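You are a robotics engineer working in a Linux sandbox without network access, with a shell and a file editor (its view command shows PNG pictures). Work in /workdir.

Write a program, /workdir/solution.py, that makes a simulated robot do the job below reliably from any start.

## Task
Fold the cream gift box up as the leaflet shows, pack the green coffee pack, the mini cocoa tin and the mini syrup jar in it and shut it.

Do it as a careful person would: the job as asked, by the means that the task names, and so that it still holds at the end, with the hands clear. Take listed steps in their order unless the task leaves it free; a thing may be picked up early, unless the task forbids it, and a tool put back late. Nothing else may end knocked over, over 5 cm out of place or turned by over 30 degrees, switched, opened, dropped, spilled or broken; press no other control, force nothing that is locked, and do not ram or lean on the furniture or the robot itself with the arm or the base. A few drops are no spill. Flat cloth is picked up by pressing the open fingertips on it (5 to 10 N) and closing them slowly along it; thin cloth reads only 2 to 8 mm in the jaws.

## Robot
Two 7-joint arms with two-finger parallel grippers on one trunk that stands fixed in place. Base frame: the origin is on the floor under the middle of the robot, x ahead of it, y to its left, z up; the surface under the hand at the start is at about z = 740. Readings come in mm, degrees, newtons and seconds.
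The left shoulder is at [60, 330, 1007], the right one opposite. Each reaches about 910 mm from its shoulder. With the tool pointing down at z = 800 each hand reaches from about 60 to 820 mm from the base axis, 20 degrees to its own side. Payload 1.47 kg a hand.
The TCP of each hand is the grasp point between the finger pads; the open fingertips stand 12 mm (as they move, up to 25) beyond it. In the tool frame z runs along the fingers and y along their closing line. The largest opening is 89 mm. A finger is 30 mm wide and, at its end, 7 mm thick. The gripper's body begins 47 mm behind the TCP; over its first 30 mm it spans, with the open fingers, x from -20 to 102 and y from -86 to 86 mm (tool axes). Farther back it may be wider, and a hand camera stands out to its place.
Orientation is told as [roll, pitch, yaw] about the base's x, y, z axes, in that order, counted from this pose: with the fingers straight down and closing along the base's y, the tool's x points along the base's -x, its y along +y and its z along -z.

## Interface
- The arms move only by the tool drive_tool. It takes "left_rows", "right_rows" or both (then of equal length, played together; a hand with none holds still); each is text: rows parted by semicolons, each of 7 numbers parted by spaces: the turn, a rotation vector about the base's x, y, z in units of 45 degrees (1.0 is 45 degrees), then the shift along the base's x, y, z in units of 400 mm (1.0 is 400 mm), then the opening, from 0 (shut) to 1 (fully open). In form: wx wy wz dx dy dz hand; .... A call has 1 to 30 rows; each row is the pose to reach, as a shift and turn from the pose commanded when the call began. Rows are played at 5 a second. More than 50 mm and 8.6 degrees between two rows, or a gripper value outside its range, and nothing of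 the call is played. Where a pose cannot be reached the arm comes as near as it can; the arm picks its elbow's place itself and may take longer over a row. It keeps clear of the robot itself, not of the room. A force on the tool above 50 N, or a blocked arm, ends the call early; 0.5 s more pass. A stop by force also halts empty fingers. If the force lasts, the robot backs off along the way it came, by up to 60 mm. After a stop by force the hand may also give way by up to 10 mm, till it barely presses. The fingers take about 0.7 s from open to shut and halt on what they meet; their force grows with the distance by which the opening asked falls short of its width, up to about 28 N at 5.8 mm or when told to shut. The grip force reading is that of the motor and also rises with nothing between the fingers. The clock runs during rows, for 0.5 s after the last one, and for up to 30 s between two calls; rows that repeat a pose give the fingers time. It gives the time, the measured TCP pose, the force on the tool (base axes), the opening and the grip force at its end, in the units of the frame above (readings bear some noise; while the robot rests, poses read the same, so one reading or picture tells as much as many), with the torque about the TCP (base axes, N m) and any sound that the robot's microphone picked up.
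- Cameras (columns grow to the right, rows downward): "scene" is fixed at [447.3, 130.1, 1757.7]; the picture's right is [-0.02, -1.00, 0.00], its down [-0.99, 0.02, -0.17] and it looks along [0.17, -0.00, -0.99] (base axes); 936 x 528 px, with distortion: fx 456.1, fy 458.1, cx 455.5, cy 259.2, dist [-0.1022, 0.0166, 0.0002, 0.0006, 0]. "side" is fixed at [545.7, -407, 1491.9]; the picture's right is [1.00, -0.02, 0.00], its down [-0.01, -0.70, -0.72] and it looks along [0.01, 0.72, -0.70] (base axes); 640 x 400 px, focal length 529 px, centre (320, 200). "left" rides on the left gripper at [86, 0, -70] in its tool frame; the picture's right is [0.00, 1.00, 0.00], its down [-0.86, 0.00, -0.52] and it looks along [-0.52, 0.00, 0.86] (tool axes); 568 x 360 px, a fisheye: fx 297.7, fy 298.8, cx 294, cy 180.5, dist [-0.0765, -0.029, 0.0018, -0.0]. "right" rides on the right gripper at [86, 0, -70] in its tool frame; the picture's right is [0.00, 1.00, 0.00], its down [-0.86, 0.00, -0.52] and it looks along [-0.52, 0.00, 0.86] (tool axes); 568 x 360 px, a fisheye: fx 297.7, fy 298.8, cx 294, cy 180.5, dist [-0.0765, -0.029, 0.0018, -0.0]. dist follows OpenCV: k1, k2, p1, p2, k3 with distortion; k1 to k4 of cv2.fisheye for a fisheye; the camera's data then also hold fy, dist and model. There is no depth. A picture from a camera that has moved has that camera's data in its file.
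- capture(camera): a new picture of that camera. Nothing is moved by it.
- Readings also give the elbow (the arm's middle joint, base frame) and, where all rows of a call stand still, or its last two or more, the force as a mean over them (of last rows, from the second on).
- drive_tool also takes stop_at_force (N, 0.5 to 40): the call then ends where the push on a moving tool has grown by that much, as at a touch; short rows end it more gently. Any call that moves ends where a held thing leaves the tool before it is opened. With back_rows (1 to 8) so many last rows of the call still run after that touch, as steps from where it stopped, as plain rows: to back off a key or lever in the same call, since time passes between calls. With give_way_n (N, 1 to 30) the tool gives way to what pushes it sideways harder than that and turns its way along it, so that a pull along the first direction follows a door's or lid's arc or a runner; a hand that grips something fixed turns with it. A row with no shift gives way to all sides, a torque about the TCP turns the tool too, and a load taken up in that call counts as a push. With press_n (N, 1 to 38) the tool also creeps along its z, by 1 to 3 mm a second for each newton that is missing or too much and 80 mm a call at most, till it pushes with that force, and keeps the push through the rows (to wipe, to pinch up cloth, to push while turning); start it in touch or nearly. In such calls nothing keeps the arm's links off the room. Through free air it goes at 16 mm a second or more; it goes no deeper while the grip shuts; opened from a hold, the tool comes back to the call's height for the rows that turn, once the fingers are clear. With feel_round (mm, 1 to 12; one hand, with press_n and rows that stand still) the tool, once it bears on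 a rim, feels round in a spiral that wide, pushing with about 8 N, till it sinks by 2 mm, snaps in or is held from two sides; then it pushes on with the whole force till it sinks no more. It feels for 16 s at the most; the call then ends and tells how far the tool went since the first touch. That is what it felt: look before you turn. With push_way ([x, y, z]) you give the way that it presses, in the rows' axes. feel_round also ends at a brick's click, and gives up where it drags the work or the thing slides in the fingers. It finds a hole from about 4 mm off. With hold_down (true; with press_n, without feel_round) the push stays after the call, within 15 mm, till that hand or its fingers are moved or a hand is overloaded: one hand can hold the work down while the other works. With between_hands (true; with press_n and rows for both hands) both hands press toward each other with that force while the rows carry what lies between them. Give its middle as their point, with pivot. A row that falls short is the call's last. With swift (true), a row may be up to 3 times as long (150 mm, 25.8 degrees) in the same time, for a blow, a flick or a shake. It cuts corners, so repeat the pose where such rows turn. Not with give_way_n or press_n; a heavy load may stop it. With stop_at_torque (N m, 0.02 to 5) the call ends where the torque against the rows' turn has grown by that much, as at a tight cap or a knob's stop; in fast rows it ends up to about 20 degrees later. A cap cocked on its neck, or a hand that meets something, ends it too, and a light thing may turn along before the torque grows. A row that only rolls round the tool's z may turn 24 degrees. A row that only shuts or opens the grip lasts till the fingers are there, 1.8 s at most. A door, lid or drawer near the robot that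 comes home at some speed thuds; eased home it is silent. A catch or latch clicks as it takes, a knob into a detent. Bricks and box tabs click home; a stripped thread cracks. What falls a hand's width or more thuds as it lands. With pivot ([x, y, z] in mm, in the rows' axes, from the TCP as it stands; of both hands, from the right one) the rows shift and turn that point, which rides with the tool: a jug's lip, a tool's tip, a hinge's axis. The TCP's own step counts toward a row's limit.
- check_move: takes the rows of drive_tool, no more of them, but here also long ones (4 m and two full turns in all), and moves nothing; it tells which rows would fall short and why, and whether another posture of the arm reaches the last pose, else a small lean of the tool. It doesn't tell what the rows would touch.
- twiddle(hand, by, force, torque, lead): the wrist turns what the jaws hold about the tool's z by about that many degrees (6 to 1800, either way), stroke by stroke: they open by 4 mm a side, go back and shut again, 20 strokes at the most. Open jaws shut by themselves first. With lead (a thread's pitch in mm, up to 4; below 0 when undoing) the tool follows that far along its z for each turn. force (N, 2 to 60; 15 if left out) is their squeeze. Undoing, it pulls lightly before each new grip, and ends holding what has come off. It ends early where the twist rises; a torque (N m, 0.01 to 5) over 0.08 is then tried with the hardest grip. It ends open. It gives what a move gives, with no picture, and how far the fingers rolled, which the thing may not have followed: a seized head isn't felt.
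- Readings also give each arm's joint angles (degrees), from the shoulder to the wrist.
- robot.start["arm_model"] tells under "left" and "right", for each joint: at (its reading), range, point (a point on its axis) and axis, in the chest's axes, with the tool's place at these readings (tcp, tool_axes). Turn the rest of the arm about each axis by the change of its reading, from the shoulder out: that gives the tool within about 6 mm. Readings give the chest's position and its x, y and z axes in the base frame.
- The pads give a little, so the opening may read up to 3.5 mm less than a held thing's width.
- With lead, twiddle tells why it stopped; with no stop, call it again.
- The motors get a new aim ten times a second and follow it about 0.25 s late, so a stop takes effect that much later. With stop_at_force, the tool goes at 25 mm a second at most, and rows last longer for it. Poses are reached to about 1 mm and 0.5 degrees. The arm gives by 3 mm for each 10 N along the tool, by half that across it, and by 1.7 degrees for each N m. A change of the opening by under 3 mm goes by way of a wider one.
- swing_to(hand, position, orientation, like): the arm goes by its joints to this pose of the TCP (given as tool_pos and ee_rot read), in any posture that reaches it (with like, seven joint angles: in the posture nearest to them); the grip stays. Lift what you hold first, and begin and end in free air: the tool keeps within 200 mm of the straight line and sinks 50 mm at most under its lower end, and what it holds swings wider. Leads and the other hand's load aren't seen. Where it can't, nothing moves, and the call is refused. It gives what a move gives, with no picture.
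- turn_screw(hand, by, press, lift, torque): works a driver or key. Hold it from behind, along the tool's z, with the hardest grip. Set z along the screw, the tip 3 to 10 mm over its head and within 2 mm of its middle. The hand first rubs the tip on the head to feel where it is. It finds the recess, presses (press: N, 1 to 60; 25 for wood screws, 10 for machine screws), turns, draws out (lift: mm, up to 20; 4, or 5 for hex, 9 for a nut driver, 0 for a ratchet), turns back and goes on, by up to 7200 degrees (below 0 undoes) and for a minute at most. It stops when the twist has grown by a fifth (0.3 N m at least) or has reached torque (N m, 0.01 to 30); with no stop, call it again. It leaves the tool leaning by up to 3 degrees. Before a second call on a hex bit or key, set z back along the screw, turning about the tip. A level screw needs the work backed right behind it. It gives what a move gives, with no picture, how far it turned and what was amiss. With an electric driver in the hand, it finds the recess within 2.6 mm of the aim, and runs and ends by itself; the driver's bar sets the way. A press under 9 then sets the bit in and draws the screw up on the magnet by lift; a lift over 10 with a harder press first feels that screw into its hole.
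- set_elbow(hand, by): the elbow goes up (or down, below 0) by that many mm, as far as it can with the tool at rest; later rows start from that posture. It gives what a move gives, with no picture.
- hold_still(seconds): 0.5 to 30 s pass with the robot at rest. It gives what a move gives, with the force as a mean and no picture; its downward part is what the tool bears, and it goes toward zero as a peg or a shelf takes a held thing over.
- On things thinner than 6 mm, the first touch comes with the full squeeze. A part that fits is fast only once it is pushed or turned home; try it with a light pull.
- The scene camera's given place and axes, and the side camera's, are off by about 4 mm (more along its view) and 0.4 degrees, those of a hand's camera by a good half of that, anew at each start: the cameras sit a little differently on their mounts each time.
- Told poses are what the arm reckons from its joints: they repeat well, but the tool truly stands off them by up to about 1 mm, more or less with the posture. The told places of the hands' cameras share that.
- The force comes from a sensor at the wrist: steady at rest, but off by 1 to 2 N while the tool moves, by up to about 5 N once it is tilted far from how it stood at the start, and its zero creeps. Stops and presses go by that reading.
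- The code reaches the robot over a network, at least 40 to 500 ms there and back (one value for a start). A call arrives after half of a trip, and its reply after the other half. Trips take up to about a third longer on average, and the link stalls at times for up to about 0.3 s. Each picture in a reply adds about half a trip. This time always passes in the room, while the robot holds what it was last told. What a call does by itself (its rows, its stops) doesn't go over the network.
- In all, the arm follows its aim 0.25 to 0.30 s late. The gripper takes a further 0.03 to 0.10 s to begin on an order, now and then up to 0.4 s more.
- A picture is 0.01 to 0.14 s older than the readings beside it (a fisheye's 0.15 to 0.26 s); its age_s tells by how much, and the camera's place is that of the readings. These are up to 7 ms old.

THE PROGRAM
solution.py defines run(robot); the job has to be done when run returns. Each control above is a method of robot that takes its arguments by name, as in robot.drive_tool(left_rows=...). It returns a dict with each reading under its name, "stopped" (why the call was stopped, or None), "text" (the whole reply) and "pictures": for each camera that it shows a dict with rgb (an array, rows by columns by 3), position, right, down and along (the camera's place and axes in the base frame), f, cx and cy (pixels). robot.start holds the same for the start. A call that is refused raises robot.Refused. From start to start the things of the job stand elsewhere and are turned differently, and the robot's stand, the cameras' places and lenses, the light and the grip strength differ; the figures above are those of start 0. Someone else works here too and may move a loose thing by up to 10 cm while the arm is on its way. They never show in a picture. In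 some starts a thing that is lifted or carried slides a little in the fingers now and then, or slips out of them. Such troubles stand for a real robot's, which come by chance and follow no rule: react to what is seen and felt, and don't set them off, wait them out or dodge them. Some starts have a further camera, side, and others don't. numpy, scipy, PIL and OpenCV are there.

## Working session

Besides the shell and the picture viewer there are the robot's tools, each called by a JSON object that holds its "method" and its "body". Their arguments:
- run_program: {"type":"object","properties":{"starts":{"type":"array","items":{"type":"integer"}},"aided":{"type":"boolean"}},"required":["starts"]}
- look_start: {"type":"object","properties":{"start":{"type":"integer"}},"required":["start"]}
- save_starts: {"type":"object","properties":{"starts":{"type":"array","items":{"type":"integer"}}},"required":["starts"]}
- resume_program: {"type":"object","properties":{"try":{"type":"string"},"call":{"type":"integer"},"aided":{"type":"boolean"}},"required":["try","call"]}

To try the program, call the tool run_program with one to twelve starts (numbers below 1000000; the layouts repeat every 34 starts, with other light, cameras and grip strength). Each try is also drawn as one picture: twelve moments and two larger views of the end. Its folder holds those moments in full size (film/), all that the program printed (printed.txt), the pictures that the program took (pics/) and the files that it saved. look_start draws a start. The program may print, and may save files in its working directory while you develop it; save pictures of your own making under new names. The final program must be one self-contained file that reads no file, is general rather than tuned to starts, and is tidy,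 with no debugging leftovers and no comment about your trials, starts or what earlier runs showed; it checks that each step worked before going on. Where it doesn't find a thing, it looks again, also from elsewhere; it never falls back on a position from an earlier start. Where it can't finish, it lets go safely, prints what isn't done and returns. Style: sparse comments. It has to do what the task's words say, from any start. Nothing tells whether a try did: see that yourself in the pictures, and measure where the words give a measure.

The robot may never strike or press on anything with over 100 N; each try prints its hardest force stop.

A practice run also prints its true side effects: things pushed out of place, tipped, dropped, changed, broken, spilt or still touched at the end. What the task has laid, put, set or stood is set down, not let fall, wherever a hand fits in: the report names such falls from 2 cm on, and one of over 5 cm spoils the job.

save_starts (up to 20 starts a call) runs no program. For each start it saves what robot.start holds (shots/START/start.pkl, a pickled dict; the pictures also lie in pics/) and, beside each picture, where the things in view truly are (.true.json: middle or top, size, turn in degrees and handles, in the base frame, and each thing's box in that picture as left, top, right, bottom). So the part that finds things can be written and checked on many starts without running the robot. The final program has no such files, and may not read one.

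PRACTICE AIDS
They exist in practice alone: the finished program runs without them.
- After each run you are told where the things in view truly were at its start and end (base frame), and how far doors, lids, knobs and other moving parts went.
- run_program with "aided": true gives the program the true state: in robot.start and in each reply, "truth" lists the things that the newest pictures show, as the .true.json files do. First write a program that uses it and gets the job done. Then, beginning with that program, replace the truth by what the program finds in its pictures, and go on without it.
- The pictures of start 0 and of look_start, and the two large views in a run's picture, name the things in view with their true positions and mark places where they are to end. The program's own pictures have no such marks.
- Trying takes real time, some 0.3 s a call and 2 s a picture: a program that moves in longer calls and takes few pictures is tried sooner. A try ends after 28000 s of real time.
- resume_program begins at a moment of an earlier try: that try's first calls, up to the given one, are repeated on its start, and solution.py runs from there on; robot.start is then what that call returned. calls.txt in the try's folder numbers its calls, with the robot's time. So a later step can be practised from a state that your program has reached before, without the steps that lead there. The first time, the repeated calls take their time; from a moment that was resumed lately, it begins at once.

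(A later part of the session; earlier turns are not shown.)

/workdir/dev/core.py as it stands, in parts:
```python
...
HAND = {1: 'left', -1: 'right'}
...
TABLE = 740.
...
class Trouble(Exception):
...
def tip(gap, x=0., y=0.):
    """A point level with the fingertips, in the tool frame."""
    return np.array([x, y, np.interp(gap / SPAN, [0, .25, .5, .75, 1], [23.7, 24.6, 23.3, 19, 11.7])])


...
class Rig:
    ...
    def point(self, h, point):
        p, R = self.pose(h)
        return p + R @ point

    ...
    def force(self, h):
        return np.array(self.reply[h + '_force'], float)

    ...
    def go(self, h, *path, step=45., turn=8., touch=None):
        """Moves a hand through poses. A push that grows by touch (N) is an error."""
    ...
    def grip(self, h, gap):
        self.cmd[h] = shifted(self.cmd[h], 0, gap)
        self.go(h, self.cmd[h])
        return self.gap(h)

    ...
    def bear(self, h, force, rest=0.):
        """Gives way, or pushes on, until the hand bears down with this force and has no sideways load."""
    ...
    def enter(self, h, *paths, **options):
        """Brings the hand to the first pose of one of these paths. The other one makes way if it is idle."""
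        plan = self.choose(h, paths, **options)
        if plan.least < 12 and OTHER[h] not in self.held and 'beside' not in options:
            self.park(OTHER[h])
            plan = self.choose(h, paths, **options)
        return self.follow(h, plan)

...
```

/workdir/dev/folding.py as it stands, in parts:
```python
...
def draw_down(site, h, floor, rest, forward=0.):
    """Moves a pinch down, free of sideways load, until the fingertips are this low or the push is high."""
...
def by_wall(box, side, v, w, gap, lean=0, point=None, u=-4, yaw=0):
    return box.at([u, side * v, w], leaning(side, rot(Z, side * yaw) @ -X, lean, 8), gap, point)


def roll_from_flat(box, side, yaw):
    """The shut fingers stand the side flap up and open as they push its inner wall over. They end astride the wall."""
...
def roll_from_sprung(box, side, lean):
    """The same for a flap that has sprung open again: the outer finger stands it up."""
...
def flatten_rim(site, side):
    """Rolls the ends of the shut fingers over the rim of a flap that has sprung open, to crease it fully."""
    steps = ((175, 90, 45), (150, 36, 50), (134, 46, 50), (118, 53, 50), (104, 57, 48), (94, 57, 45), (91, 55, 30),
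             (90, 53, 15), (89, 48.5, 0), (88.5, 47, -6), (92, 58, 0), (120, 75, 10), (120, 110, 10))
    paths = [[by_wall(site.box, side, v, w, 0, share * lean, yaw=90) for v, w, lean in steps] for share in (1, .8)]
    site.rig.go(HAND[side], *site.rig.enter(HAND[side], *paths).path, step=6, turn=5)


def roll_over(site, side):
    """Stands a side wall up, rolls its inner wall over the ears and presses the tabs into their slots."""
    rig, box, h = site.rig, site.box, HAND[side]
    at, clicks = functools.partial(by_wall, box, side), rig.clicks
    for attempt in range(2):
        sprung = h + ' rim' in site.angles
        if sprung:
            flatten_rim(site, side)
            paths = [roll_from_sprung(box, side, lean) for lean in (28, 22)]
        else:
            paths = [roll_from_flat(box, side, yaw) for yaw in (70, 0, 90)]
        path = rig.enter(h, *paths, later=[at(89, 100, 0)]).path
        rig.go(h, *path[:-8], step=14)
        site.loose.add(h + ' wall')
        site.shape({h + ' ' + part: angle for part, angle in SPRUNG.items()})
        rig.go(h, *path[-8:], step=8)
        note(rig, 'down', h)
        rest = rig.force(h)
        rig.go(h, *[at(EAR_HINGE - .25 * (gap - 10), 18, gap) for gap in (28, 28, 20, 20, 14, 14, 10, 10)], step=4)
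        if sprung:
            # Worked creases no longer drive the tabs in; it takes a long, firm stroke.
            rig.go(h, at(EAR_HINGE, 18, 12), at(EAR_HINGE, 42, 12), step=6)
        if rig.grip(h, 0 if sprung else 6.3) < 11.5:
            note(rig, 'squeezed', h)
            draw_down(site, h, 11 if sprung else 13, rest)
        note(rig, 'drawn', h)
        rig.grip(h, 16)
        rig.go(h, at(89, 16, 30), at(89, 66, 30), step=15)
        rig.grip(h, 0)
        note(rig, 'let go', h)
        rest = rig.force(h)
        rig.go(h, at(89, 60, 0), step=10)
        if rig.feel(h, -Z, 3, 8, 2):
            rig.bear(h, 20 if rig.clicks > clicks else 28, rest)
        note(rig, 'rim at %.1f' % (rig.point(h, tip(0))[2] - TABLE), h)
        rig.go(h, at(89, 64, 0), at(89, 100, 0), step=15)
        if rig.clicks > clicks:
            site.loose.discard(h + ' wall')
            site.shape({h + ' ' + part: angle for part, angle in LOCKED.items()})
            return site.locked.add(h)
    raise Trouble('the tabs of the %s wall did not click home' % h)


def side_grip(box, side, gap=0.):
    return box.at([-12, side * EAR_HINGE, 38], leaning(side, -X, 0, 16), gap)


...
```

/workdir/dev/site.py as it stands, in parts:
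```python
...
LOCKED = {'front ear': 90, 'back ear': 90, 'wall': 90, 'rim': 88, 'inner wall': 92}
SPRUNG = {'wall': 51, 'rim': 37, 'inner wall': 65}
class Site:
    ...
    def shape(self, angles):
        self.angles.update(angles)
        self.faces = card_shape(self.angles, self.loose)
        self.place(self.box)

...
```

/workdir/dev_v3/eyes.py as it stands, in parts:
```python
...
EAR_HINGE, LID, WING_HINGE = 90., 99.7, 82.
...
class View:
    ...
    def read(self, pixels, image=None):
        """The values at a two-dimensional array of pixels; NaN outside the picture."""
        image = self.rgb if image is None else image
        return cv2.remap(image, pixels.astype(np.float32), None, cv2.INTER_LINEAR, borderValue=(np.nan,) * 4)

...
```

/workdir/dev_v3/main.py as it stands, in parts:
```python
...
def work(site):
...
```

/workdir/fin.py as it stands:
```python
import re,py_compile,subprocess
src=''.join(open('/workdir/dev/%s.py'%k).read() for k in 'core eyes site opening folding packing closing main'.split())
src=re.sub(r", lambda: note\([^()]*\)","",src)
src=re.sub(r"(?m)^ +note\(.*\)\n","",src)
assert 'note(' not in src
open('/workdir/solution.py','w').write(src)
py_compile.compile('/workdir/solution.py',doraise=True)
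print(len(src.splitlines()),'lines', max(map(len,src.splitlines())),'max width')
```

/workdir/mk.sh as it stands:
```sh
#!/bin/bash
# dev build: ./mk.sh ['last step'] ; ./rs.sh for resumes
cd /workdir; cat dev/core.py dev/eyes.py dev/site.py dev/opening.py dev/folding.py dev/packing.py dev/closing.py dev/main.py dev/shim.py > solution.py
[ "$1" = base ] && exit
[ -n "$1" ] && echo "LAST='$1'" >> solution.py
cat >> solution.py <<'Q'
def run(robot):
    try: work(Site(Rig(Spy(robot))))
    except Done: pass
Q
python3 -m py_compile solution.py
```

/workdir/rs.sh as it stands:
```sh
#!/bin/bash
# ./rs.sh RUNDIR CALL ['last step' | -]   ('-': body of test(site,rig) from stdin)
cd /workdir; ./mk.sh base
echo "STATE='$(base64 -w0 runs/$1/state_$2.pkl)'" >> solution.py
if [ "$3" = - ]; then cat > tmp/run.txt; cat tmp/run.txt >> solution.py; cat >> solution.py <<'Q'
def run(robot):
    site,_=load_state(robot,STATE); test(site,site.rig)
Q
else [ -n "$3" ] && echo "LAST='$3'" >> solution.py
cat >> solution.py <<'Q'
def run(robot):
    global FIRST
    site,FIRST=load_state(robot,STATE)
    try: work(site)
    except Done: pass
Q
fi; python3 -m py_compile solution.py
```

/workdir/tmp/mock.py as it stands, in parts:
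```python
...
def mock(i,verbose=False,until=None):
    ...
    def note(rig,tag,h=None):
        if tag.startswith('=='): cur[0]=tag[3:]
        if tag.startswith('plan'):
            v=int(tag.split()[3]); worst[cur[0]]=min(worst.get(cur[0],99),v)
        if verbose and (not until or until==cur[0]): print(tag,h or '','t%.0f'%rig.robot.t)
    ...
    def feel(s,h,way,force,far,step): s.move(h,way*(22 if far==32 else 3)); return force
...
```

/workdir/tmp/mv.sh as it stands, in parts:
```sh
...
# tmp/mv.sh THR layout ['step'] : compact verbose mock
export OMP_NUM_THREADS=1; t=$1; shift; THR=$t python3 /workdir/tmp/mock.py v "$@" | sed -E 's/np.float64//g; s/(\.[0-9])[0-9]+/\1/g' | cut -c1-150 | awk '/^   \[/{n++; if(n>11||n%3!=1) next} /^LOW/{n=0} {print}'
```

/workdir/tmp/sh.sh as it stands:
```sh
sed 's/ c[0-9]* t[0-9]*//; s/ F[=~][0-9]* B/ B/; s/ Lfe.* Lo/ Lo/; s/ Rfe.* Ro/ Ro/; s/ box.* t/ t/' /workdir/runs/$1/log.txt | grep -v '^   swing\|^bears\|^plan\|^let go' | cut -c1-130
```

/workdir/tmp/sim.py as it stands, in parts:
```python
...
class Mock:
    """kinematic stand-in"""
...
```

{"method": "resume_program", "body": {"try": "094_start224", "call": 222, "aided": true}}

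```text
start 224: the program ran to its end; ended at 873 s after 296 calls; force stops 0; side effects: none; picture: runs/101_start224/film.png
truly, at the start (base frame, mm): cream gift box middle [489.0, 233.0, 741.0], turned -70.0 degrees; green coffee pack middle [724.0, 505.0, 756.0], turned -91.0 degrees; cream gift box inside top [493.0, 234.0, 743.0], turned -70.0 degrees; mini cocoa tin middle [449.0, 559.0, 758.0], turned -128.0 degrees; mini syrup jar middle [541.0, 556.0, 760.0], turned -9.0 degrees; cream gift box right front ear middle [457.0, 101.0, 741.0], turned to -0.0 degrees (shut 90.0, open 0.0); cream gift box right wall top middle [540.0, 94.0, 741.0], turned to -0.0 degrees (shut 90.0, open 0.0); cream gift box right outer wall middle [530.0, 121.0, 741.0], turned to -0.0 degrees (shut 90.0, open 0.0); cream gift box right inner wall middle [550.0, 68.0, 741.0], turned to 0.0 degrees (shut 90.0, open 0.0); cream gift box front wall middle [417.0, 206.0, 741.0], turned to 0.0 degrees (shut 90.0, open 0.0); cream gift box right back ear middle [599.0, 153.0, 741.0], turned to 0.0 degrees (shut 90.0, open 0.0); cream gift box left inner wall middle [429.0, 398.0, 741.0], turned to 0.0 degrees (shut 90.0, open 0.0); cream gift box left wall top middle [439.0, 372.0, 741.0], turned to -0.0 degrees (shut 90.0, open 0.0); cream gift box back wall middle [562.0, 259.0, 741.0], turned to -0.0 degrees (shut 90.0, open 0.0); cream gift box left outer wall middle [449.0, 344.0, 741.0], turned to -0.0 degrees (shut 90.0, open 0.0); cream gift box right lid wing middle [668.0, 191.0, 741.0], turned to 0.0 degrees (shut 90.0, open 0.0)
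truly, at the end (base frame, mm): cream gift box middle [469.0, 85.0, 741.0], turned -91.0 degrees; green coffee pack middle [724.0, 505.0, 756.0], turned -91.0 degrees; cream gift box inside top [473.0, 85.0, 743.0], turned -91.0 degrees; mini cocoa tin middle [449.0, 559.0, 758.0], turned -128.0 degrees; mini syrup jar middle [541.0, 556.0, 760.0], turned -9.0 degrees; cream gift box left wall top middle [471.0, 175.0, 793.0], turned to 89.3 degrees (shut 90.0, open 0.0); cream gift box left front ear middle [439.0, 176.0, 768.0], turned to 89.4 degrees (shut 90.0, open 0.0); cream gift box left lid wing middle [530.0, 184.0, 843.0], turned to 0.5 degrees (shut 90.0, open 0.0); cream gift box left inner wall middle [471.0, 172.0, 768.0], turned to 89.9 degrees (shut 90.0, open 0.0); cream gift box left outer wall middle [471.0, 179.0, 767.0], turned to 89.4 degrees (shut 90.0, open 0.0); cream gift box front wall middle [415.0, 86.0, 767.0], turned to 83.9 degrees (shut 90.0, open 0.0); cream gift box lid middle [529.0, 84.0, 842.0], turned to 0.0 degrees (shut 90.0, open 0.0); cream gift box tuck flap middle [535.0, 84.0, 914.0], turned to -0.3 degrees (shut 90.0, open 0.0); cream gift box back wall middle [522.0, 84.0, 767.0], turned to 85.3 degrees (shut 90.0, open 0.0); cream gift box right wall top middle [467.0, -5.0, 793.0], turned to 89.8 degrees (shut 90.0, open 0.0); cream gift box right front ear middle [435.0, -4.0, 768.0], turned to 89.4 degrees (shut 90.0, open 0.0)
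truly, parts that move: cream gift box right front ear turns from 90 (shut) to 0 (open) degrees: -0 at the start, -0 to 92.7 on the way, 89.4 at the end; cream gift box right wall top turns from 90 (shut) to 0 (open) degrees: -0 at the start, -0 to 92.7 on the way, 89.8 at the end; cream gift box right outer wall turns from 90 (shut) to 0 (open) degrees: -0 at the start, -0 to 90.5 on the way, 89.4 at the end; cream gift box right inner wall turns from 90 (shut) to 0 (open) degrees: 0 at the start, 0 to 108.6 on the way, 89.4 at the end; cream gift box front wall turns from 90 (shut) to 0 (open) degrees: 0 at the start, 0 to 92.1 on the way, 83.9 at the end; cream gift box right back ear turns from 90 (shut) to 0 (open) degrees: 0 at the start, 0 to 92.4 on the way, 89.4 at the end; cream gift box left inner wall turns from 90 (shut) to 0 (open) degrees: 0 at the start, 0 to 123.2 on the way, 89.9 at the end; cream gift box left wall top turns from 90 (shut) to 0 (open) degrees: -0 at the start, -0 to 92.9 on the way, 89.3 at the end
```

```bash
cd /workdir && tmp/sh.sh 101_start224 | head -60
```

```text
down L F[-0.3 -0.7  0.5] gap30.3/0.4 B~84 Lo=88 Lt=50 Li=104 Ro=34 t0
squeezed L F[-0.9 -1.2 -0.5] gap9.6/24.5 B~84 Lo=91 Lt=54 Li=123 Ro=34 t1
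tip 10.8 F[ 0.9 -0.3  8.7] gap9.3/24.1 B~84 Lo=90 Lt=68 Li=112 Ro=34 t0
drawn L F[ 0.9 -0.3  8.7] gap9.3/24.1 B~84 Lo=90 Lt=68 Li=112 Ro=34 t0
rim at 56.8 L F[-2.3 -0.4 25.9] gap0.0/18.1 B~84 Lo=36 Lt=40 Li=85 Ro=34 t0
down L F[-0.7 -0.5  0.5] gap31.2/0.2 B~84 Lo=88 Lt=48 Li=107 Ro=34 t0
squeezed L F[-0.7 -0.9 -0.2] gap9.6/23.8 B~84 Lo=91 Lt=53 Li=123 Ro=32 t0
tip 10.9 F[ 1.2 -0.7  8.7] gap9.3/23.7 B~84 Lo=90 Lt=69 Li=111 Ro=32 t0
drawn L F[ 1.2 -0.7  8.7] gap9.3/23.7 B~84 Lo=90 Lt=69 Li=111 Ro=32 t0
rim at 57.1 L F[ 0.5 -0.8 24.9] gap0.0/17.9 B~84 Lo=39 Lt=40 Li=84 Ro=32 t0
the tabs of the left wall did not click home
resync 4.5 R F[ 0.4 -0.1  0.2] gap20.7/0.1 B=68 Lo~39 Lt~38 Li=72 Ro=29 t0
== lock the left wall B=68 Lo=41 Lt=38 Li=72 Ro~29 t0
locate [463.6  74.1] -2.0 share 0.77/0.77 B=68 Lo=41 Lt~38 Li=72 Ro~29 t0
gauge front 49 (24/3) B=68 Lo=41 Lt~38 Li=72 Ro~29 t0
spot coffee pack [726.4 502.9] -1 1.00 B=68 Lo=41 Lt~38 Li=72 Ro~29 t0
spot cocoa tin [451.6 558. ] 1 1.00 B=68 Lo=41 Lt~38 Li=72 Ro~29 t0
spot syrup jar [544.1 555.4] -1 0.89 B=68 Lo=41 Lt~38 Li=72 Ro~29 t0
locate [464.5  73.4] -1.6 share 1.00/0.80 B=68 Lo~41 Lt~38 Li=72 Ro=29 t0
take front wall R F[ 0.9 -0.2  1.7] gap2.7/20.8 B=66 Lo~41 Lt~38 Li=72 Ro=29 t0
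locate [467.   81.3] -0.4 share 0.51/0.46 B=65 Lo~41 Lt~38 Li~72 Ro=27 t0
take front wall L F[-2.1  1.3 -0.2] gap2.7/21.1 B=65 Lo=42 Lt~38 Li=72 Ro=28 t0
locate [464.1  81.2] 0.6 share 0.83/0.83 B=65 Lo=42 Lt=38 Li=72 Ro=28 t0
take pair of ears R F[ 0.4 -0.2  0.1] gap3.3/20.9 B~65 Lo=42 Lt=38 Li=72 Ro=28 t0
Trouble in the step "lock the left wall": staged
== lock the left wall B=65 Lo=42 Lt=38 Li=71 Ro~14 t0
locate [481.4  82.9] -0.9 share 0.30/0.30 B=65 Lo=42 Lt~38 Li=71 Ro~14 t0
gauge front 35 (23/3) B=65 Lo=42 Lt~38 Li=71 Ro~14 t0
spot coffee pack [726.5 503.1] -1 1.00 B=65 Lo=42 Lt~38 Li=71 Ro~14 t0
spot cocoa tin [451.8 557.8] 1 0.99 B=65 Lo=42 Lt~38 Li=71 Ro~14 t0
spot syrup jar [544.3 555.3] 37 0.87 B=65 Lo=42 Lt~38 Li=71 Ro~14 t0
locate [476.1  82. ] 0.8 share 1.00/0.75 B=65 Lo~42 Lt~38 Li=71 Ro=14 t0
locate [476.8  82.2] -0.3 share 1.00/0.78 B=65 Lo~42 Lt~38 Li=71 Ro=14 t0
gauge front 44 (27/3) B=65 Lo~42 Lt~38 Li=71 Ro=14 t0
spot coffee pack [726.4 502.9] -2 1.00 B=65 Lo~42 Lt~38 Li=71 Ro=14 t0
spot cocoa tin [451.7 557.8] 4 1.00 B=65 Lo~42 Lt~38 Li=71 Ro=14 t0
spot syrup jar [544.2 555.3] 28 0.86 B=65 Lo~42 Lt~38 Li=71 Ro=14 t0
locate [475.2  82.6] 0.1 share 1.00/0.62 B=65 Lo~42 Lt~38 Li=71 Ro=14 t0
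take front wall R F[ 1.4 -0.8  5.3] gap2.7/16.6 B=64 Lo~42 Lt~38 Li=71 Ro=14 t0
locate [468.   82.4] -0.3 share 0.58/0.54 B=64 Lo~42 Lt~38 Li~71 Ro=14 t0
take front wall L F[-2.7  0.  -0.3] gap2.7/20.7 B=64 Lo=42 Lt~38 Li=71 Ro=14 t0
locate [467.5  84. ] -0.7 share 0.21/0.28 B=64 Lo=42 Lt=38 Li=71 Ro=14 t0
take pair of ears R F[-0.1 -0.6  0.7] gap3.3/21.0 B~64 Lo=42 Lt=38 Li=71 Ro=14 t0
tip 6.8 F[1.5 0.6 7.6] gap3.3/21.2 B~64 Lo=42 Lt=38 Li=71 Ro=14 t0
ears R F[1.5 0.6 7.6] gap3.3/21.2 B~64 Lo=42 Lt=38 Li=71 Ro=14 t0
gauge back 90 (48/0) B~64 Lo=42 Lt=38 Li=71 Ro=14 t0
gauge front 90 (3/0) B=90 Lo~42 Lt~38 Li=71 Ro=14 t0
down L F[-0.5 -0.9 -0.2] gap31.2/0.4 B~90 Lo=87 Lt=58 Li=95 Ro=14 t0
squeezed L F[-1.8 -1.4 -0.6] gap9.3/23.6 B~90 Lo=90 Lt=61 Li=119 Ro=14 t1
   ! call 410  {'heard': 'click'}
tip 10.3 F[ 0.7 -1.1  5.7] gap9.3/24.0 B~90 Lo=90 Lt=84 Li=96 Ro=13 t0
drawn L F[ 0.7 -1.1  5.7] gap9.3/24.0 B~90 Lo=90 Lt=84 Li=96 Ro=13 t0
rim at 55.6 L F[ 0.7 -0.8 17.9] gap0.0/17.8 B~90 Lo=90 Lt=93 Li=88 Ro=13 t0
== lock the right wall B~90 Lo=90 Lt=92 Li=88 Ro=13 t0
locate [468.   85.5] -1.1 share 0.35/0.35 B~90 Lo=89 Lt=92 Li=88 Ro=13 t0
take side wall L F[-0.6 -2.6 -0.1] gap9.6/23.5 B~90 Lo=90 Lt=91 Li=89 Ro=12 t0
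locate [468.5  85.8] -1.4 share 0.51/0.50 B~90 Lo=90 Lt=91 Li=89 Ro=12 t0
down R F[-0.8  1.1  1.6] gap36.9/1.3 B~90 Lo=90 Lt=91 Li=90 Ro=88 Rt=93 Ri=58 t0
squeezed R F[-0.1 -3.   0.2] gap9.6/7.3 B~90 Lo=90 Lt=91 Li=90 Ro=90 Rt=72 Ri=109 t0
   ! call 456  {'heard': 'click'}
```

```bash
cd /workdir && python3 - <<'P'
s=open('dev/folding.py').read()
a=s.index('def roll_over(site, side):'); b=s.index('def side_grip(')
new='''def roll_over(site, side):
    """Stands a side wall up, rolls its inner wall over the ears and presses the tabs into their slots."""
    rig, box, h = site.rig, site.box, HAND[side]
    at, clicks, sprung = functools.partial(by_wall, box, side), rig.clicks, h + ' rim' in site.angles
    if sprung:
        flatten_rim(site, side)
        paths = [roll_from_sprung(box, side, lean) for lean in (28, 22)]
    else:
        paths = [roll_from_flat(box, side, yaw) for yaw in (70, 0, 90)]
    path = rig.enter(h, *paths, later=[at(89, 100, 0)]).path
    rig.go(h, *path[:-8], step=14)
    site.loose.add(h + ' wall')
    site.shape({h + ' ' + part: angle for part, angle in SPRUNG.items()})
    rig.go(h, *path[-8:], step=8)
    note(rig, 'down', h)
    rest = rig.force(h)
    rig.go(h, *[at(EAR_HINGE - .25 * (gap - 10), 18, gap) for gap in (28, 28, 20, 20, 14, 14, 10, 10)], step=4)
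    if sprung:
        # Worked creases no longer drive the tabs in; it takes a long, firm stroke.
        rig.go(h, at(EAR_HINGE, 18, 12), at(EAR_HINGE, 42, 12), step=6)
    if rig.grip(h, 0 if sprung else 6.3) < 11.5:
        note(rig, 'squeezed', h)
        draw_down(site, h, 11 if sprung else 13, rest)
    note(rig, 'drawn', h)
    rig.grip(h, 16)
    rig.go(h, at(89, 16, 30), at(89, 66, 30), step=15)
    rig.grip(h, 0)
    note(rig, 'let go', h)
    rest = rig.force(h)
    rig.go(h, at(89, 60, 0), step=10)
    if rig.feel(h, -Z, 3, 8, 2):
        rig.bear(h, 20 if rig.clicks > clicks else 28, rest)
    note(rig, 'rim at %.1f' % (rig.point(h, tip(0))[2] - TABLE), h)
    rig.go(h, at(89, 64, 0), at(89, 100, 0), step=15)
    if rig.clicks == clicks:
        raise Trouble('the tabs of the %s wall did not click home' % h)
    site.loose.discard(h + ' wall')
    site.shape({h + ' ' + part: angle for part, angle in LOCKED.items()})
    site.locked.add(h)


'''
s=s[:a]+new+s[b:]
open('dev/folding.py','w').write(s)
P
cat > tmp/t4.txt <<'P'
def test(site,rig):
    global FIRST,LAST
    real=Rig.go; n=[0]
    def staged(rig,h,*path,**k):
        if h=='right' and not n[0] and [p[2] for p in path]==[28,28,20,20,14,14,10,10]:
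            n[0]=1; real(rig,h,*path[:6],**k); real(rig,h,by_wall(site.box,-1,89,18,30),by_wall(site.box,-1,89,66,30),step=15); raise Trouble('staged')
        return real(rig,h,*path,**k)
    Rig.go=staged
    FIRST,LAST='lock the right wall','lock the right wall'
    try: work(site)
    except Done: pass
P
ls runs/099_start224/*.pkl; n=$(grep '^== lock the right' runs/099_start224/log.txt | grep -o ' c[0-9]* t' | tr -d ' ct'); echo $n; ./rs.sh 099_start224 $n - < tmp/t4.txt; grep -n "roll_over\|rim\|def main\|argv" tmp/mock.py | head -20
```

```text
runs/099_start224/state_177.pkl
runs/099_start224/state_219.pkl
runs/099_start224/state_256.pkl
219
53:    if sys.argv[1]=='v': print(mock(int(sys.argv[2]),True,*sys.argv[3:])[1])
58:            for r in p.imap(f,range(34) if sys.argv[1]=='all' else map(int,sys.argv[1:])): print(r,flush=True)
```

{"method": "resume_program", "body": {"try": "099_start224", "call": 219, "aided": true}}

```text
start 224: the program ran to its end; ended at 538 s after 80 calls; force stops 0; side effects: none; picture: runs/102_start224/film.png
truly, at the start (base frame, mm): cream gift box middle [489.0, 233.0, 741.0], turned -70.0 degrees; green coffee pack middle [724.0, 505.0, 756.0], turned -91.0 degrees; cream gift box inside top [493.0, 234.0, 743.0], turned -70.0 degrees; mini cocoa tin middle [449.0, 559.0, 758.0], turned -128.0 degrees; mini syrup jar middle [541.0, 556.0, 760.0], turned -9.0 degrees; cream gift box right front ear middle [457.0, 101.0, 741.0], turned to -0.0 degrees (shut 90.0, open 0.0); cream gift box right wall top middle [540.0, 94.0, 741.0], turned to -0.0 degrees (shut 90.0, open 0.0); cream gift box right outer wall middle [530.0, 121.0, 741.0], turned to -0.0 degrees (shut 90.0, open 0.0); cream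 gift box right inner wall middle [550.0, 68.0, 741.0], turned to 0.0 degrees (shut 90.0, open 0.0); cream gift box front wall middle [417.0, 206.0, 741.0], turned to 0.0 degrees (shut 90.0, open 0.0); cream gift box right back ear middle [599.0, 153.0, 741.0], turned to 0.0 degrees (shut 90.0, open 0.0); cream gift box left inner wall middle [429.0, 398.0, 741.0], turned to 0.0 degrees (shut 90.0, open 0.0); cream gift box left wall top middle [439.0, 372.0, 741.0], turned to -0.0 degrees (shut 90.0, open 0.0); cream gift box back wall middle [562.0, 259.0, 741.0], turned to -0.0 degrees (shut 90.0, open 0.0); cream gift box left outer wall middle [449.0, 344.0, 741.0], turned to -0.0 degrees (shut 90.0, open 0.0); cream gift box right lid wing middle [668.0, 191.0, 741.0], turned to 0.0 degrees (shut 90.0, open 0.0)
truly, at the end (base frame, mm): cream gift box middle [470.0, 83.0, 741.0], turned -91.0 degrees; green coffee pack middle [724.0, 505.0, 756.0], turned -91.0 degrees; cream gift box inside top [474.0, 83.0, 743.0], turned -91.0 degrees; mini cocoa tin middle [449.0, 559.0, 758.0], turned -128.0 degrees; mini syrup jar middle [541.0, 556.0, 760.0], turned -9.0 degrees; cream gift box left wall top middle [472.0, 173.0, 793.0], turned to 81.1 degrees (shut 90.0, open 0.0); cream gift box left front ear middle [440.0, 174.0, 768.0], turned to 89.4 degrees (shut 90.0, open 0.0); cream gift box left lid wing middle [536.0, 182.0, 843.0], turned to 0.7 degrees (shut 90.0, open 0.0); cream gift box left inner wall middle [472.0, 169.0, 769.0], turned to 98.0 degrees (shut 90.0, open 0.0); cream gift box left outer wall middle [472.0, 176.0, 767.0], turned to 89.4 degrees (shut 90.0, open 0.0); cream gift box front wall middle [415.0, 84.0, 767.0], turned to 82.8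 degrees (shut 90.0, open 0.0); cream gift box lid middle [534.0, 81.0, 842.0], turned to 0.0 degrees (shut 90.0, open 0.0); cream gift box tuck flap middle [543.0, 81.0, 913.0], turned to -0.4 degrees (shut 90.0, open 0.0); cream gift box back wall middle [525.0, 82.0, 767.0], turned to 83.0 degrees (shut 90.0, open 0.0); cream gift box right wall top middle [468.0, -8.0, 793.0], turned to 83.2 degrees (shut 90.0, open 0.0); cream gift box right front ear middle [435.0, -7.0, 768.0], turned to 89.3 degrees (shut 90.0, open 0.0)
truly, parts that move: cream gift box right front ear turns from 90 (shut) to 0 (open) degrees: -0 at the start, -0 to 93.6 on the way, 89.3 at the end; cream gift box right wall top turns from 90 (shut) to 0 (open) degrees: -0 at the start, -0 to 87.6 on the way, 83.2 at the end; cream gift box right outer wall turns from 90 (shut) to 0 (open) degrees: -0 at the start, -0 to 90.6 on the way, 89.4 at the end; cream gift box right inner wall turns from 90 (shut) to 0 (open) degrees: 0 at the start, 0 to 106.1 on the way, 95.9 at the end; cream gift box front wall turns from 90 (shut) to 0 (open) degrees: 0 at the start, 0 to 91.2 on the way, 82.8 at the end; cream gift box right back ear turns from 90 (shut) to 0 (open) degrees: 0 at the start, 0 to 93.2 on the way, 89.3 at the end; cream gift box left inner wall turns from 90 (shut) to 0 (open) degrees: 0 at the start, 0 to 110.2 on the way, 98 at the end; cream gift box left wall top turns from 90 (shut) to 0 (open) degrees: -0 at the start, -0 to 84.8 on the way, 81.1 at the end
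```

```bash
cd /workdir && tmp/sh.sh 102_start224 | head -30; sed -n 1,52p tmp/mock.py | cut -c1-220
```

```text
== lock the right wall B~82 Lo=89 Lt=85 Li=94 Ro=35 t0
locate [468.8  83.2] -0.9 share 0.31/0.38 B~82 Lo=89 Lt=85 Li=94 Ro=35 t0
take side wall L F[-0.1 -2.5 -0.4] gap9.6/23.7 B~83 Lo=90 Lt=85 Li=96 Ro=35 t0
locate [469.5  83.4] -1.2 share 0.54/0.54 B~83 Lo=90 Lt=85 Li=96 Ro~16 t0
down R F[-0.1  1.   2.1] gap36.0/0.8 B~83 Lo=90 Lt=84 Li=96 Ro=88 Rt=88 Ri=64 t0
Trouble in the step "lock the right wall": staged
== lock the right wall B=83 Lo=89 Lt=82 Li=97 Ro~49 Rt~48 Ri=47 t0
locate [468.4  83.1] -1.5 share 1.00/1.00 B=83 Lo=89 Lt=82 Li=97 Ro~49 Rt~48 Ri=47 t0
take side wall L F[-0.4  0.3  0. ] gap9.6/23.6 B=83 Lo=90 Lt=83 Li=98 Ro~49 Rt~48 Ri~47 t0
locate [469.5  83.8] -1.6 share 0.61/0.61 B=83 Lo=90 Lt=83 Li=98 Ro~49 Rt~48 Ri~47 t0
down R F[ 0.2 -0.1  1.7] gap31.5/0.5 B~83 Lo=90 Lt=83 Li=98 Ro=88 Rt=77 Ri=74 t0
   ! call 262 stopped in row 11 (right hand): the held thing left the tool; the commanded pose is now th {}
resync -0.4 R F[-0.8 -0.7  0.6] gap10.5/0.7 B~83 Lo=90 Lt=82 Li=98 Ro=90 Rt=74 Ri=105 t0
squeezed R F[ 0.1 -1.5  0.6] gap9.6/24.3 B~83 Lo=90 Lt=82 Li=98 Ro=90 Rt=75 Ri=106 t0
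   ! call 268  {'heard': 'click'}
drawn R F[1.2 1.4 9.2] gap9.3/24.0 B~83 Lo=90 Lt=82 Li=98 Ro=90 Rt=85 Ri=96 t0
rim at 56.4 R F[-0.6 -1.6 18.1] gap0.0/18.1 B~83 Lo=90 Lt=82 Li=98 Ro=90 Rt=83 Ri=96 t0
import sys,pickle,time,io,traceback; sys.path.insert(0,'/workdir/tmp')
from sim import *
import importlib.util,shutil,tempfile
_f=tempfile.mktemp('.py'); open(_f,'w').write(''.join(open('/workdir/dev/%s.py'%k).read() for k in 'core eyes site opening folding packing closing main'.split()))
_s=importlib.util.spec_from_file_location('S',_f); S=importlib.util.module_from_spec(_s); _s.loader.exec_module(S); np.set_printoptions(precision=1,suppress=True,linewidth=200)
L=pickle.load(open('/workdir/tmp/layouts.pkl','rb'))
THR=int(os.environ.get('THR',5))
def mock(i,verbose=False,until=None):
    l=L[i]; start=pickle.load(open(f'/workdir/shots/{i}/start.pkl','rb')); out=[]; cur=['']; worst={}
    def note(rig,tag,h=None):
        if tag.startswith('=='): cur[0]=tag[3:]
        if tag.startswith('plan'):
            v=int(tag.split()[3]); worst[cur[0]]=min(worst.get(cur[0],99),v)
        if verbose and (not until or until==cur[0]): print(tag,h or '','t%.0f'%rig.robot.t)
    S.note=note; S.print=lambda *a: out.append(' '.join(map(str,a))) if not verbose else print(*a)
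    def survey(s):
        s.edges=l['edges']; s.rig.wall=round((l['edges'][2]-487)/50)*50+487-3.5; s.rig.park('right'); s.rig.leaflet=Frame.flat(*l['leaflet']); s.box=Frame.flat(*l['box'])
        sides=[-X,-Y,X,Y]
        for _ in range(2):
            v,k=s.look_from(s.box.out([50,0,0]),sides); sides=[sides[k-2],sides[k-1],sides[k-3]] if len(sides)==4 else sides
        s.shape({})
        for it,p in zip(s.items,l['items']): it.frame=Frame.flat(p[0],p[1],p[2]+90)
    T=S.Site
    T.survey=survey; T.look=lambda s,c:None; T.locate=lambda s,free=():0.; T.spot_items=lambda s,v:None; T.spot=lambda s,i,v:True; T.gauge=lambda s,n,a:(s.shape({n:a}),a)[1]
    def feel(s,h,way,force,far,step): s.move(h,way*(22 if far==32 else 3)); return force
    def take(s,h,what,a,b): s.grip(h,0); s.held[h]=what,-1
    S.Rig.feel=feel; S.Rig.take=take; S.Rig.press=lambda *a:None; S.Rig.bear=lambda s,*a:setattr(s,'clicks',s.clicks+1); S.fit=lambda v,f,fr,*a,**k:(fr,.5)
    def lrun(s,rig,h,push): rig.go(h,s.low(20,8),s.low(-7),s.low(5),*s.swap(5),*s.arc(5)); return True
    S.Lift.run=lrun
    T.spot_close=lambda s,i,v:True
    if not hasattr(S,'_sd'): S._sd=S.deliver
    def sd(site,it,pick,spot,*a):
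        S._sd(site,it,pick,spot,*a)
        if spot: out.append('relay '+it.name)
    S.deliver=sd
    if not hasattr(S,'_ch'): S._ch=S.Rig.choose
    def choose(s,h,paths,*a,**k):
        p=S._ch(s,h,paths,*a,**k)
        if verbose and p.least<THR and (not until or until==cur[0]): print('LOW',h,p.least,p.number,len(paths)); explain(s,h,p.path+list(k.get('later',[])))
        return p
    S.Rig.choose=choose
    m=Mock(start); site=S.Site(S.Rig(m)); t0=time.time()
    for name,step in S.steps_for(site):
        note(site.rig,'== '+name)
        try: step()
        except S.Trouble as e:
            out.append('FAIL %s: %s'%(name,e))
            if 'seat' in name and 'did not' in str(e): out.pop(); continue
            break
        if name==until: break
    return site,'%2d wall%.0f home %s t%.0f cpu%.0f low %s %s'%(i,site.rig.wall+3-m.ymax,site.box.o[:2].round(),m.t,time.time()-t0,{k:v for k,v in worst.items() if v<12},out)
if __name__=='__main__':
```

```bash
cd /workdir && ./mk.sh && python3 - <<'P'
s=open('/workdir/tmp/mock.py').read()
if 'SPRUNG' not in s:
    s=s.replace("    m=Mock(start);","""    if os.environ.get('SPRUNG') and not hasattr(S,'_ro'):
        S._ro=S.roll_over
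        def ro(site,side):
            site.shape({S.HAND[side]+' '+k:v for k,v in S.SPRUNG.items()}); S._ro(site,side)
        S.roll_over=ro
    m=Mock(start);""")
    open('/workdir/tmp/mock.py','w').write(s)
P
(SPRUNG=1 OMP_NUM_THREADS=1 timeout 560 python3 tmp/mock.py all > tmp/mock_sprung.txt 2>&1); grep -c . tmp/mock_sprung.txt; grep 'FAIL\|Error\|lock' tmp/mock_sprung.txt | cut -c1-220
```

```text
34
 0 wall27 home [467. -39.] t560 cpu14 low {'lock the left wall': 4} []
 2 wall18 home [478. -37.] t616 cpu21 low {'lock the left wall': 5} ['relay coffee pack']
 5 wall23 home [468. -35.] t562 cpu15 low {'raise the back wall': 3, 'lock the left wall': 6} []
11 wall24 home [453. -38.] t580 cpu16 low {'lock the left wall': 4, 'lock the right wall': 11} ['relay coffee pack']
13 wall4 home [474. -35.] t577 cpu17 low {'lock the left wall': 6} []
15 wall20 home [476. -37.] t551 cpu13 low {'lock the left wall': 5} []
17 wall19 home [475. -32.] t543 cpu12 low {'lock the left wall': 8} []
18 wall19 home [473. -36.] t551 cpu14 low {'lock the left wall': 6} []
22 wall21 home [475. -42.] t560 cpu13 low {'lock the left wall': 3} []
23 wall19 home [465. -33.] t552 cpu10 low {'lock the left wall': 7} []
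24 wall18 home [472. -33.] t551 cpu11 low {'lock the left wall': 7} []
25 wall19 home [475. -33.] t555 cpu12 low {'lock the left wall': 7} []
26 wall18 home [466. -40.] t558 cpu13 low {'lock the left wall': 3} []
31 wall33 home [424.  -1.] t252 cpu5 low {'lock the right wall': -6} ['FAIL lock the right wall: the left arm has no room for its next move']
```

```bash
cd /workdir && diff -r dev_v3 dev -x __pycache__ | grep '^[<>]' | grep -v "^<" | cut -c1-140 | head -30
```

```text
>         self.held, self.clicks, self.slack = {}, 0, 32.
>             self.slack -= 4 * ('blocked' in stopped and self.slack > 20)
>             if abs(f[2] - force) < 3.5 and np.hypot(*f[:2]) < 2.5 or lag > self.slack:
>     for _ in range(18):
>         rig.go('right', at(7, 28.5, 30, 96), step=20, touch=15)
>         rig.go('right', at(7, 28.5, 10), step=4)
>         draw_down(site, 'right', 9, rest, 1)
>         if site.gauge('back', 86) > 82:
> def by_wall(box, side, v, w, gap, lean=0, point=None, u=-4, yaw=0):
>     return box.at([u, side * v, w], leaning(side, rot(Z, side * yaw) @ -X, lean, 8), gap, point)
> def roll_from_flat(box, side, yaw):
>     """The shut fingers stand the side flap up and open as they push its inner wall over. They end astride the wall."""
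>         return by_wall(box, side, v, w, 0, lean, tip(0, 15 * sin(yaw), -side * 14 * cos(yaw)) - 10 * Z, -12, yaw)
>         return by_wall(box, side, v, w, gap, lean, tip(gap, 0, -side * (gap / 2 + 3)), u, yaw)
>     rise = [heel(HALF_WIDTH + r * cos(a), r * sin(a), lean, yaw * min(1, 1.4 - a / 100)) for a, r, lean in
>             ((14, 130, 20), (18, 102, 24), (30, 98, 30), (45, 96, 34), (60, 96, 32), (75, 96, 28), (88, 96, 25))]
>     over = [inner(90 - r * sin(a) + 5 * cos(a), 54 + r * cos(a), lean, gap, yaw=yaw * max(60 - a, 0) / 140)
>             for a, r, lean, gap in ((20, 38, 20, 10), (40, 35, 15, 20), (60, 31, 10, 28), (80, 28, 5, 36))]
>     return rise + over + [inner(63, 54, 0, 36), *[inner(63, w, 0, 36, -4) for w in (42, 30, 18)]]
> 
> 
> def roll_from_sprung(box, side, lean):
>     """The same for a flap that has sprung open again: the outer finger stands it up."""
>     def outer(v, w, lean, gap, u=-12):
>         return by_wall(box, side, v, w, gap, lean, tip(gap, 0, side * gap / 2), u)
> 
>     rise = [outer(v, w, lean, 26 / sin(lean)) for v, w in ((190, 85), (158, 24), (130, 26), (116, 32), (106, 38), (96, 40))]
>     return rise + [outer(96, 38, 10, 40), outer(97, 30, 0, 31, -4), outer(97, 18, 0, 31, -4)]
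> 
> 
```

```bash
cd /workdir && SPRUNG=1 THR=10 OMP_NUM_THREADS=1 python3 tmp/mock.py v 31 'lock the right wall' 2>&1 | cut -c1-200 | tail -14; SPRUNG=1 THR=10 OMP_NUM_THREADS=1 python3 tmp/mock.py v 22 'lock the left wall' 2>&1 | cut -c1-200 | tail -14; (OMP_NUM_THREADS=1 timeout 450 python3 tmp/mock.py all > tmp/mock_norm.txt 2>&1); grep -c . tmp/mock_norm.txt; grep 'FAIL\|Error\|lock' tmp/mock_norm.txt | cut -c1-220
```

```text
 first [391.  89. 849.] other [   3.   14.   29.  141.  -32.   22. -120.]
   [  39.  -16.    1.  146.  -16.   39. -129.] 47 apart(15, 10) @0/1 | 59 apart(10, 10) @3/4
   [  58.  -17.  -18.  145.  -24.   41. -123.] 47 apart(15, 10) @0/1 | 59 apart(10, 10) @3/4
   [  76.  -19.  -36.  144.  -32.   44. -117.] 37 wall3 @0/1 | 44 sing @2/4
   [  94.  -25.  -51.  143.  -42.   49. -109.] 11 wall3 @0/1 | 6 sing @2/4
   [ 108.  -36.  -63.  142.  -54.   58. -101.] -19 wall3 @0/1 | -7 wall3 @0/4
   [119. -51. -67. 140. -66.  72. -94.] -39 wall3 @0/1 | -37 wall3 @0/4
   [  21.  -17.   19.  146.   -8.   38. -135.] 47 apart(15, 10) @0/1 | 59 apart(10, 10) @3/4
   [   3.  -20.   36.  146.    2.   38. -143.] 47 apart(15, 10) @0/1 | 34 sing @2/4
   [ -12.  -25.   52.  146.   16.   39. -152.] 47 apart(15, 10) @0/1 | 1 sing @2/4
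   [ -25.  -35.   63.  144.   31.   43. -164.] 33 lim7 @0/1 | 35 sing @3/4
   [ -34.  -48.   69.  143.   47.   52. -176.] -2 lim7 @0/1 | -22 lim7 @3/4
plan 0 least -6 swing left t252
31 wall33 home [424.  -1.] t252 cpu6 low {'lock the right wall': -6} ['FAIL lock the right wall: the left arm has no room for its next move']
   [  86.  -26.  -67.  144.    2.   30. -166.] -72 wall3 @0/1 | -73 lim1 @11/14
   [  93.  -35.  -74.  144.  -18.   32. -151.] -110 wall3 @0/1 | -103 wall3 @0/14
   [ -1. -10.  18. 141.  45.  41. 163.] 35 lim7 @0/1 | -144 lim7 @11/14
   [-20. -12.  37. 140.  49.  44. 160.] 44 lim7 @0/1 | -157 lim7 @11/14
   [-39. -17.  55. 140.  55.  49. 156.] 43 sing @0/1 | -164 lim7 @11/14
   [-56. -27.  67. 138.  65.  58. 151.] 57 sing @0/1 | -34 lim7 @13/14
   [-66. -43.  72. 137.  75.  73. 146.] 75 solid1 @0/1 | -2 lim7 @13/14
plan 0 least 3 swing left t236
down left t250
squeezed left t256
drawn left t263
let go left t267
rim at 57.0 left t269
22 wall33 home [475. -42.] t270 cpu7 low {'lock the left wall': 3} []
34
23 wall19 home [465. -33.] t482 cpu12 low {'lock the right wall': 11} []
```

```bash
cd /workdir && python3 fin.py && cp solution.py tmp/final_v4.py && python3 -m pyflakes solution.py 2>/dev/null | head; grep -c "open(\|truth\|note(" solution.py
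```

```text
1816 lines 136 max width
0
```

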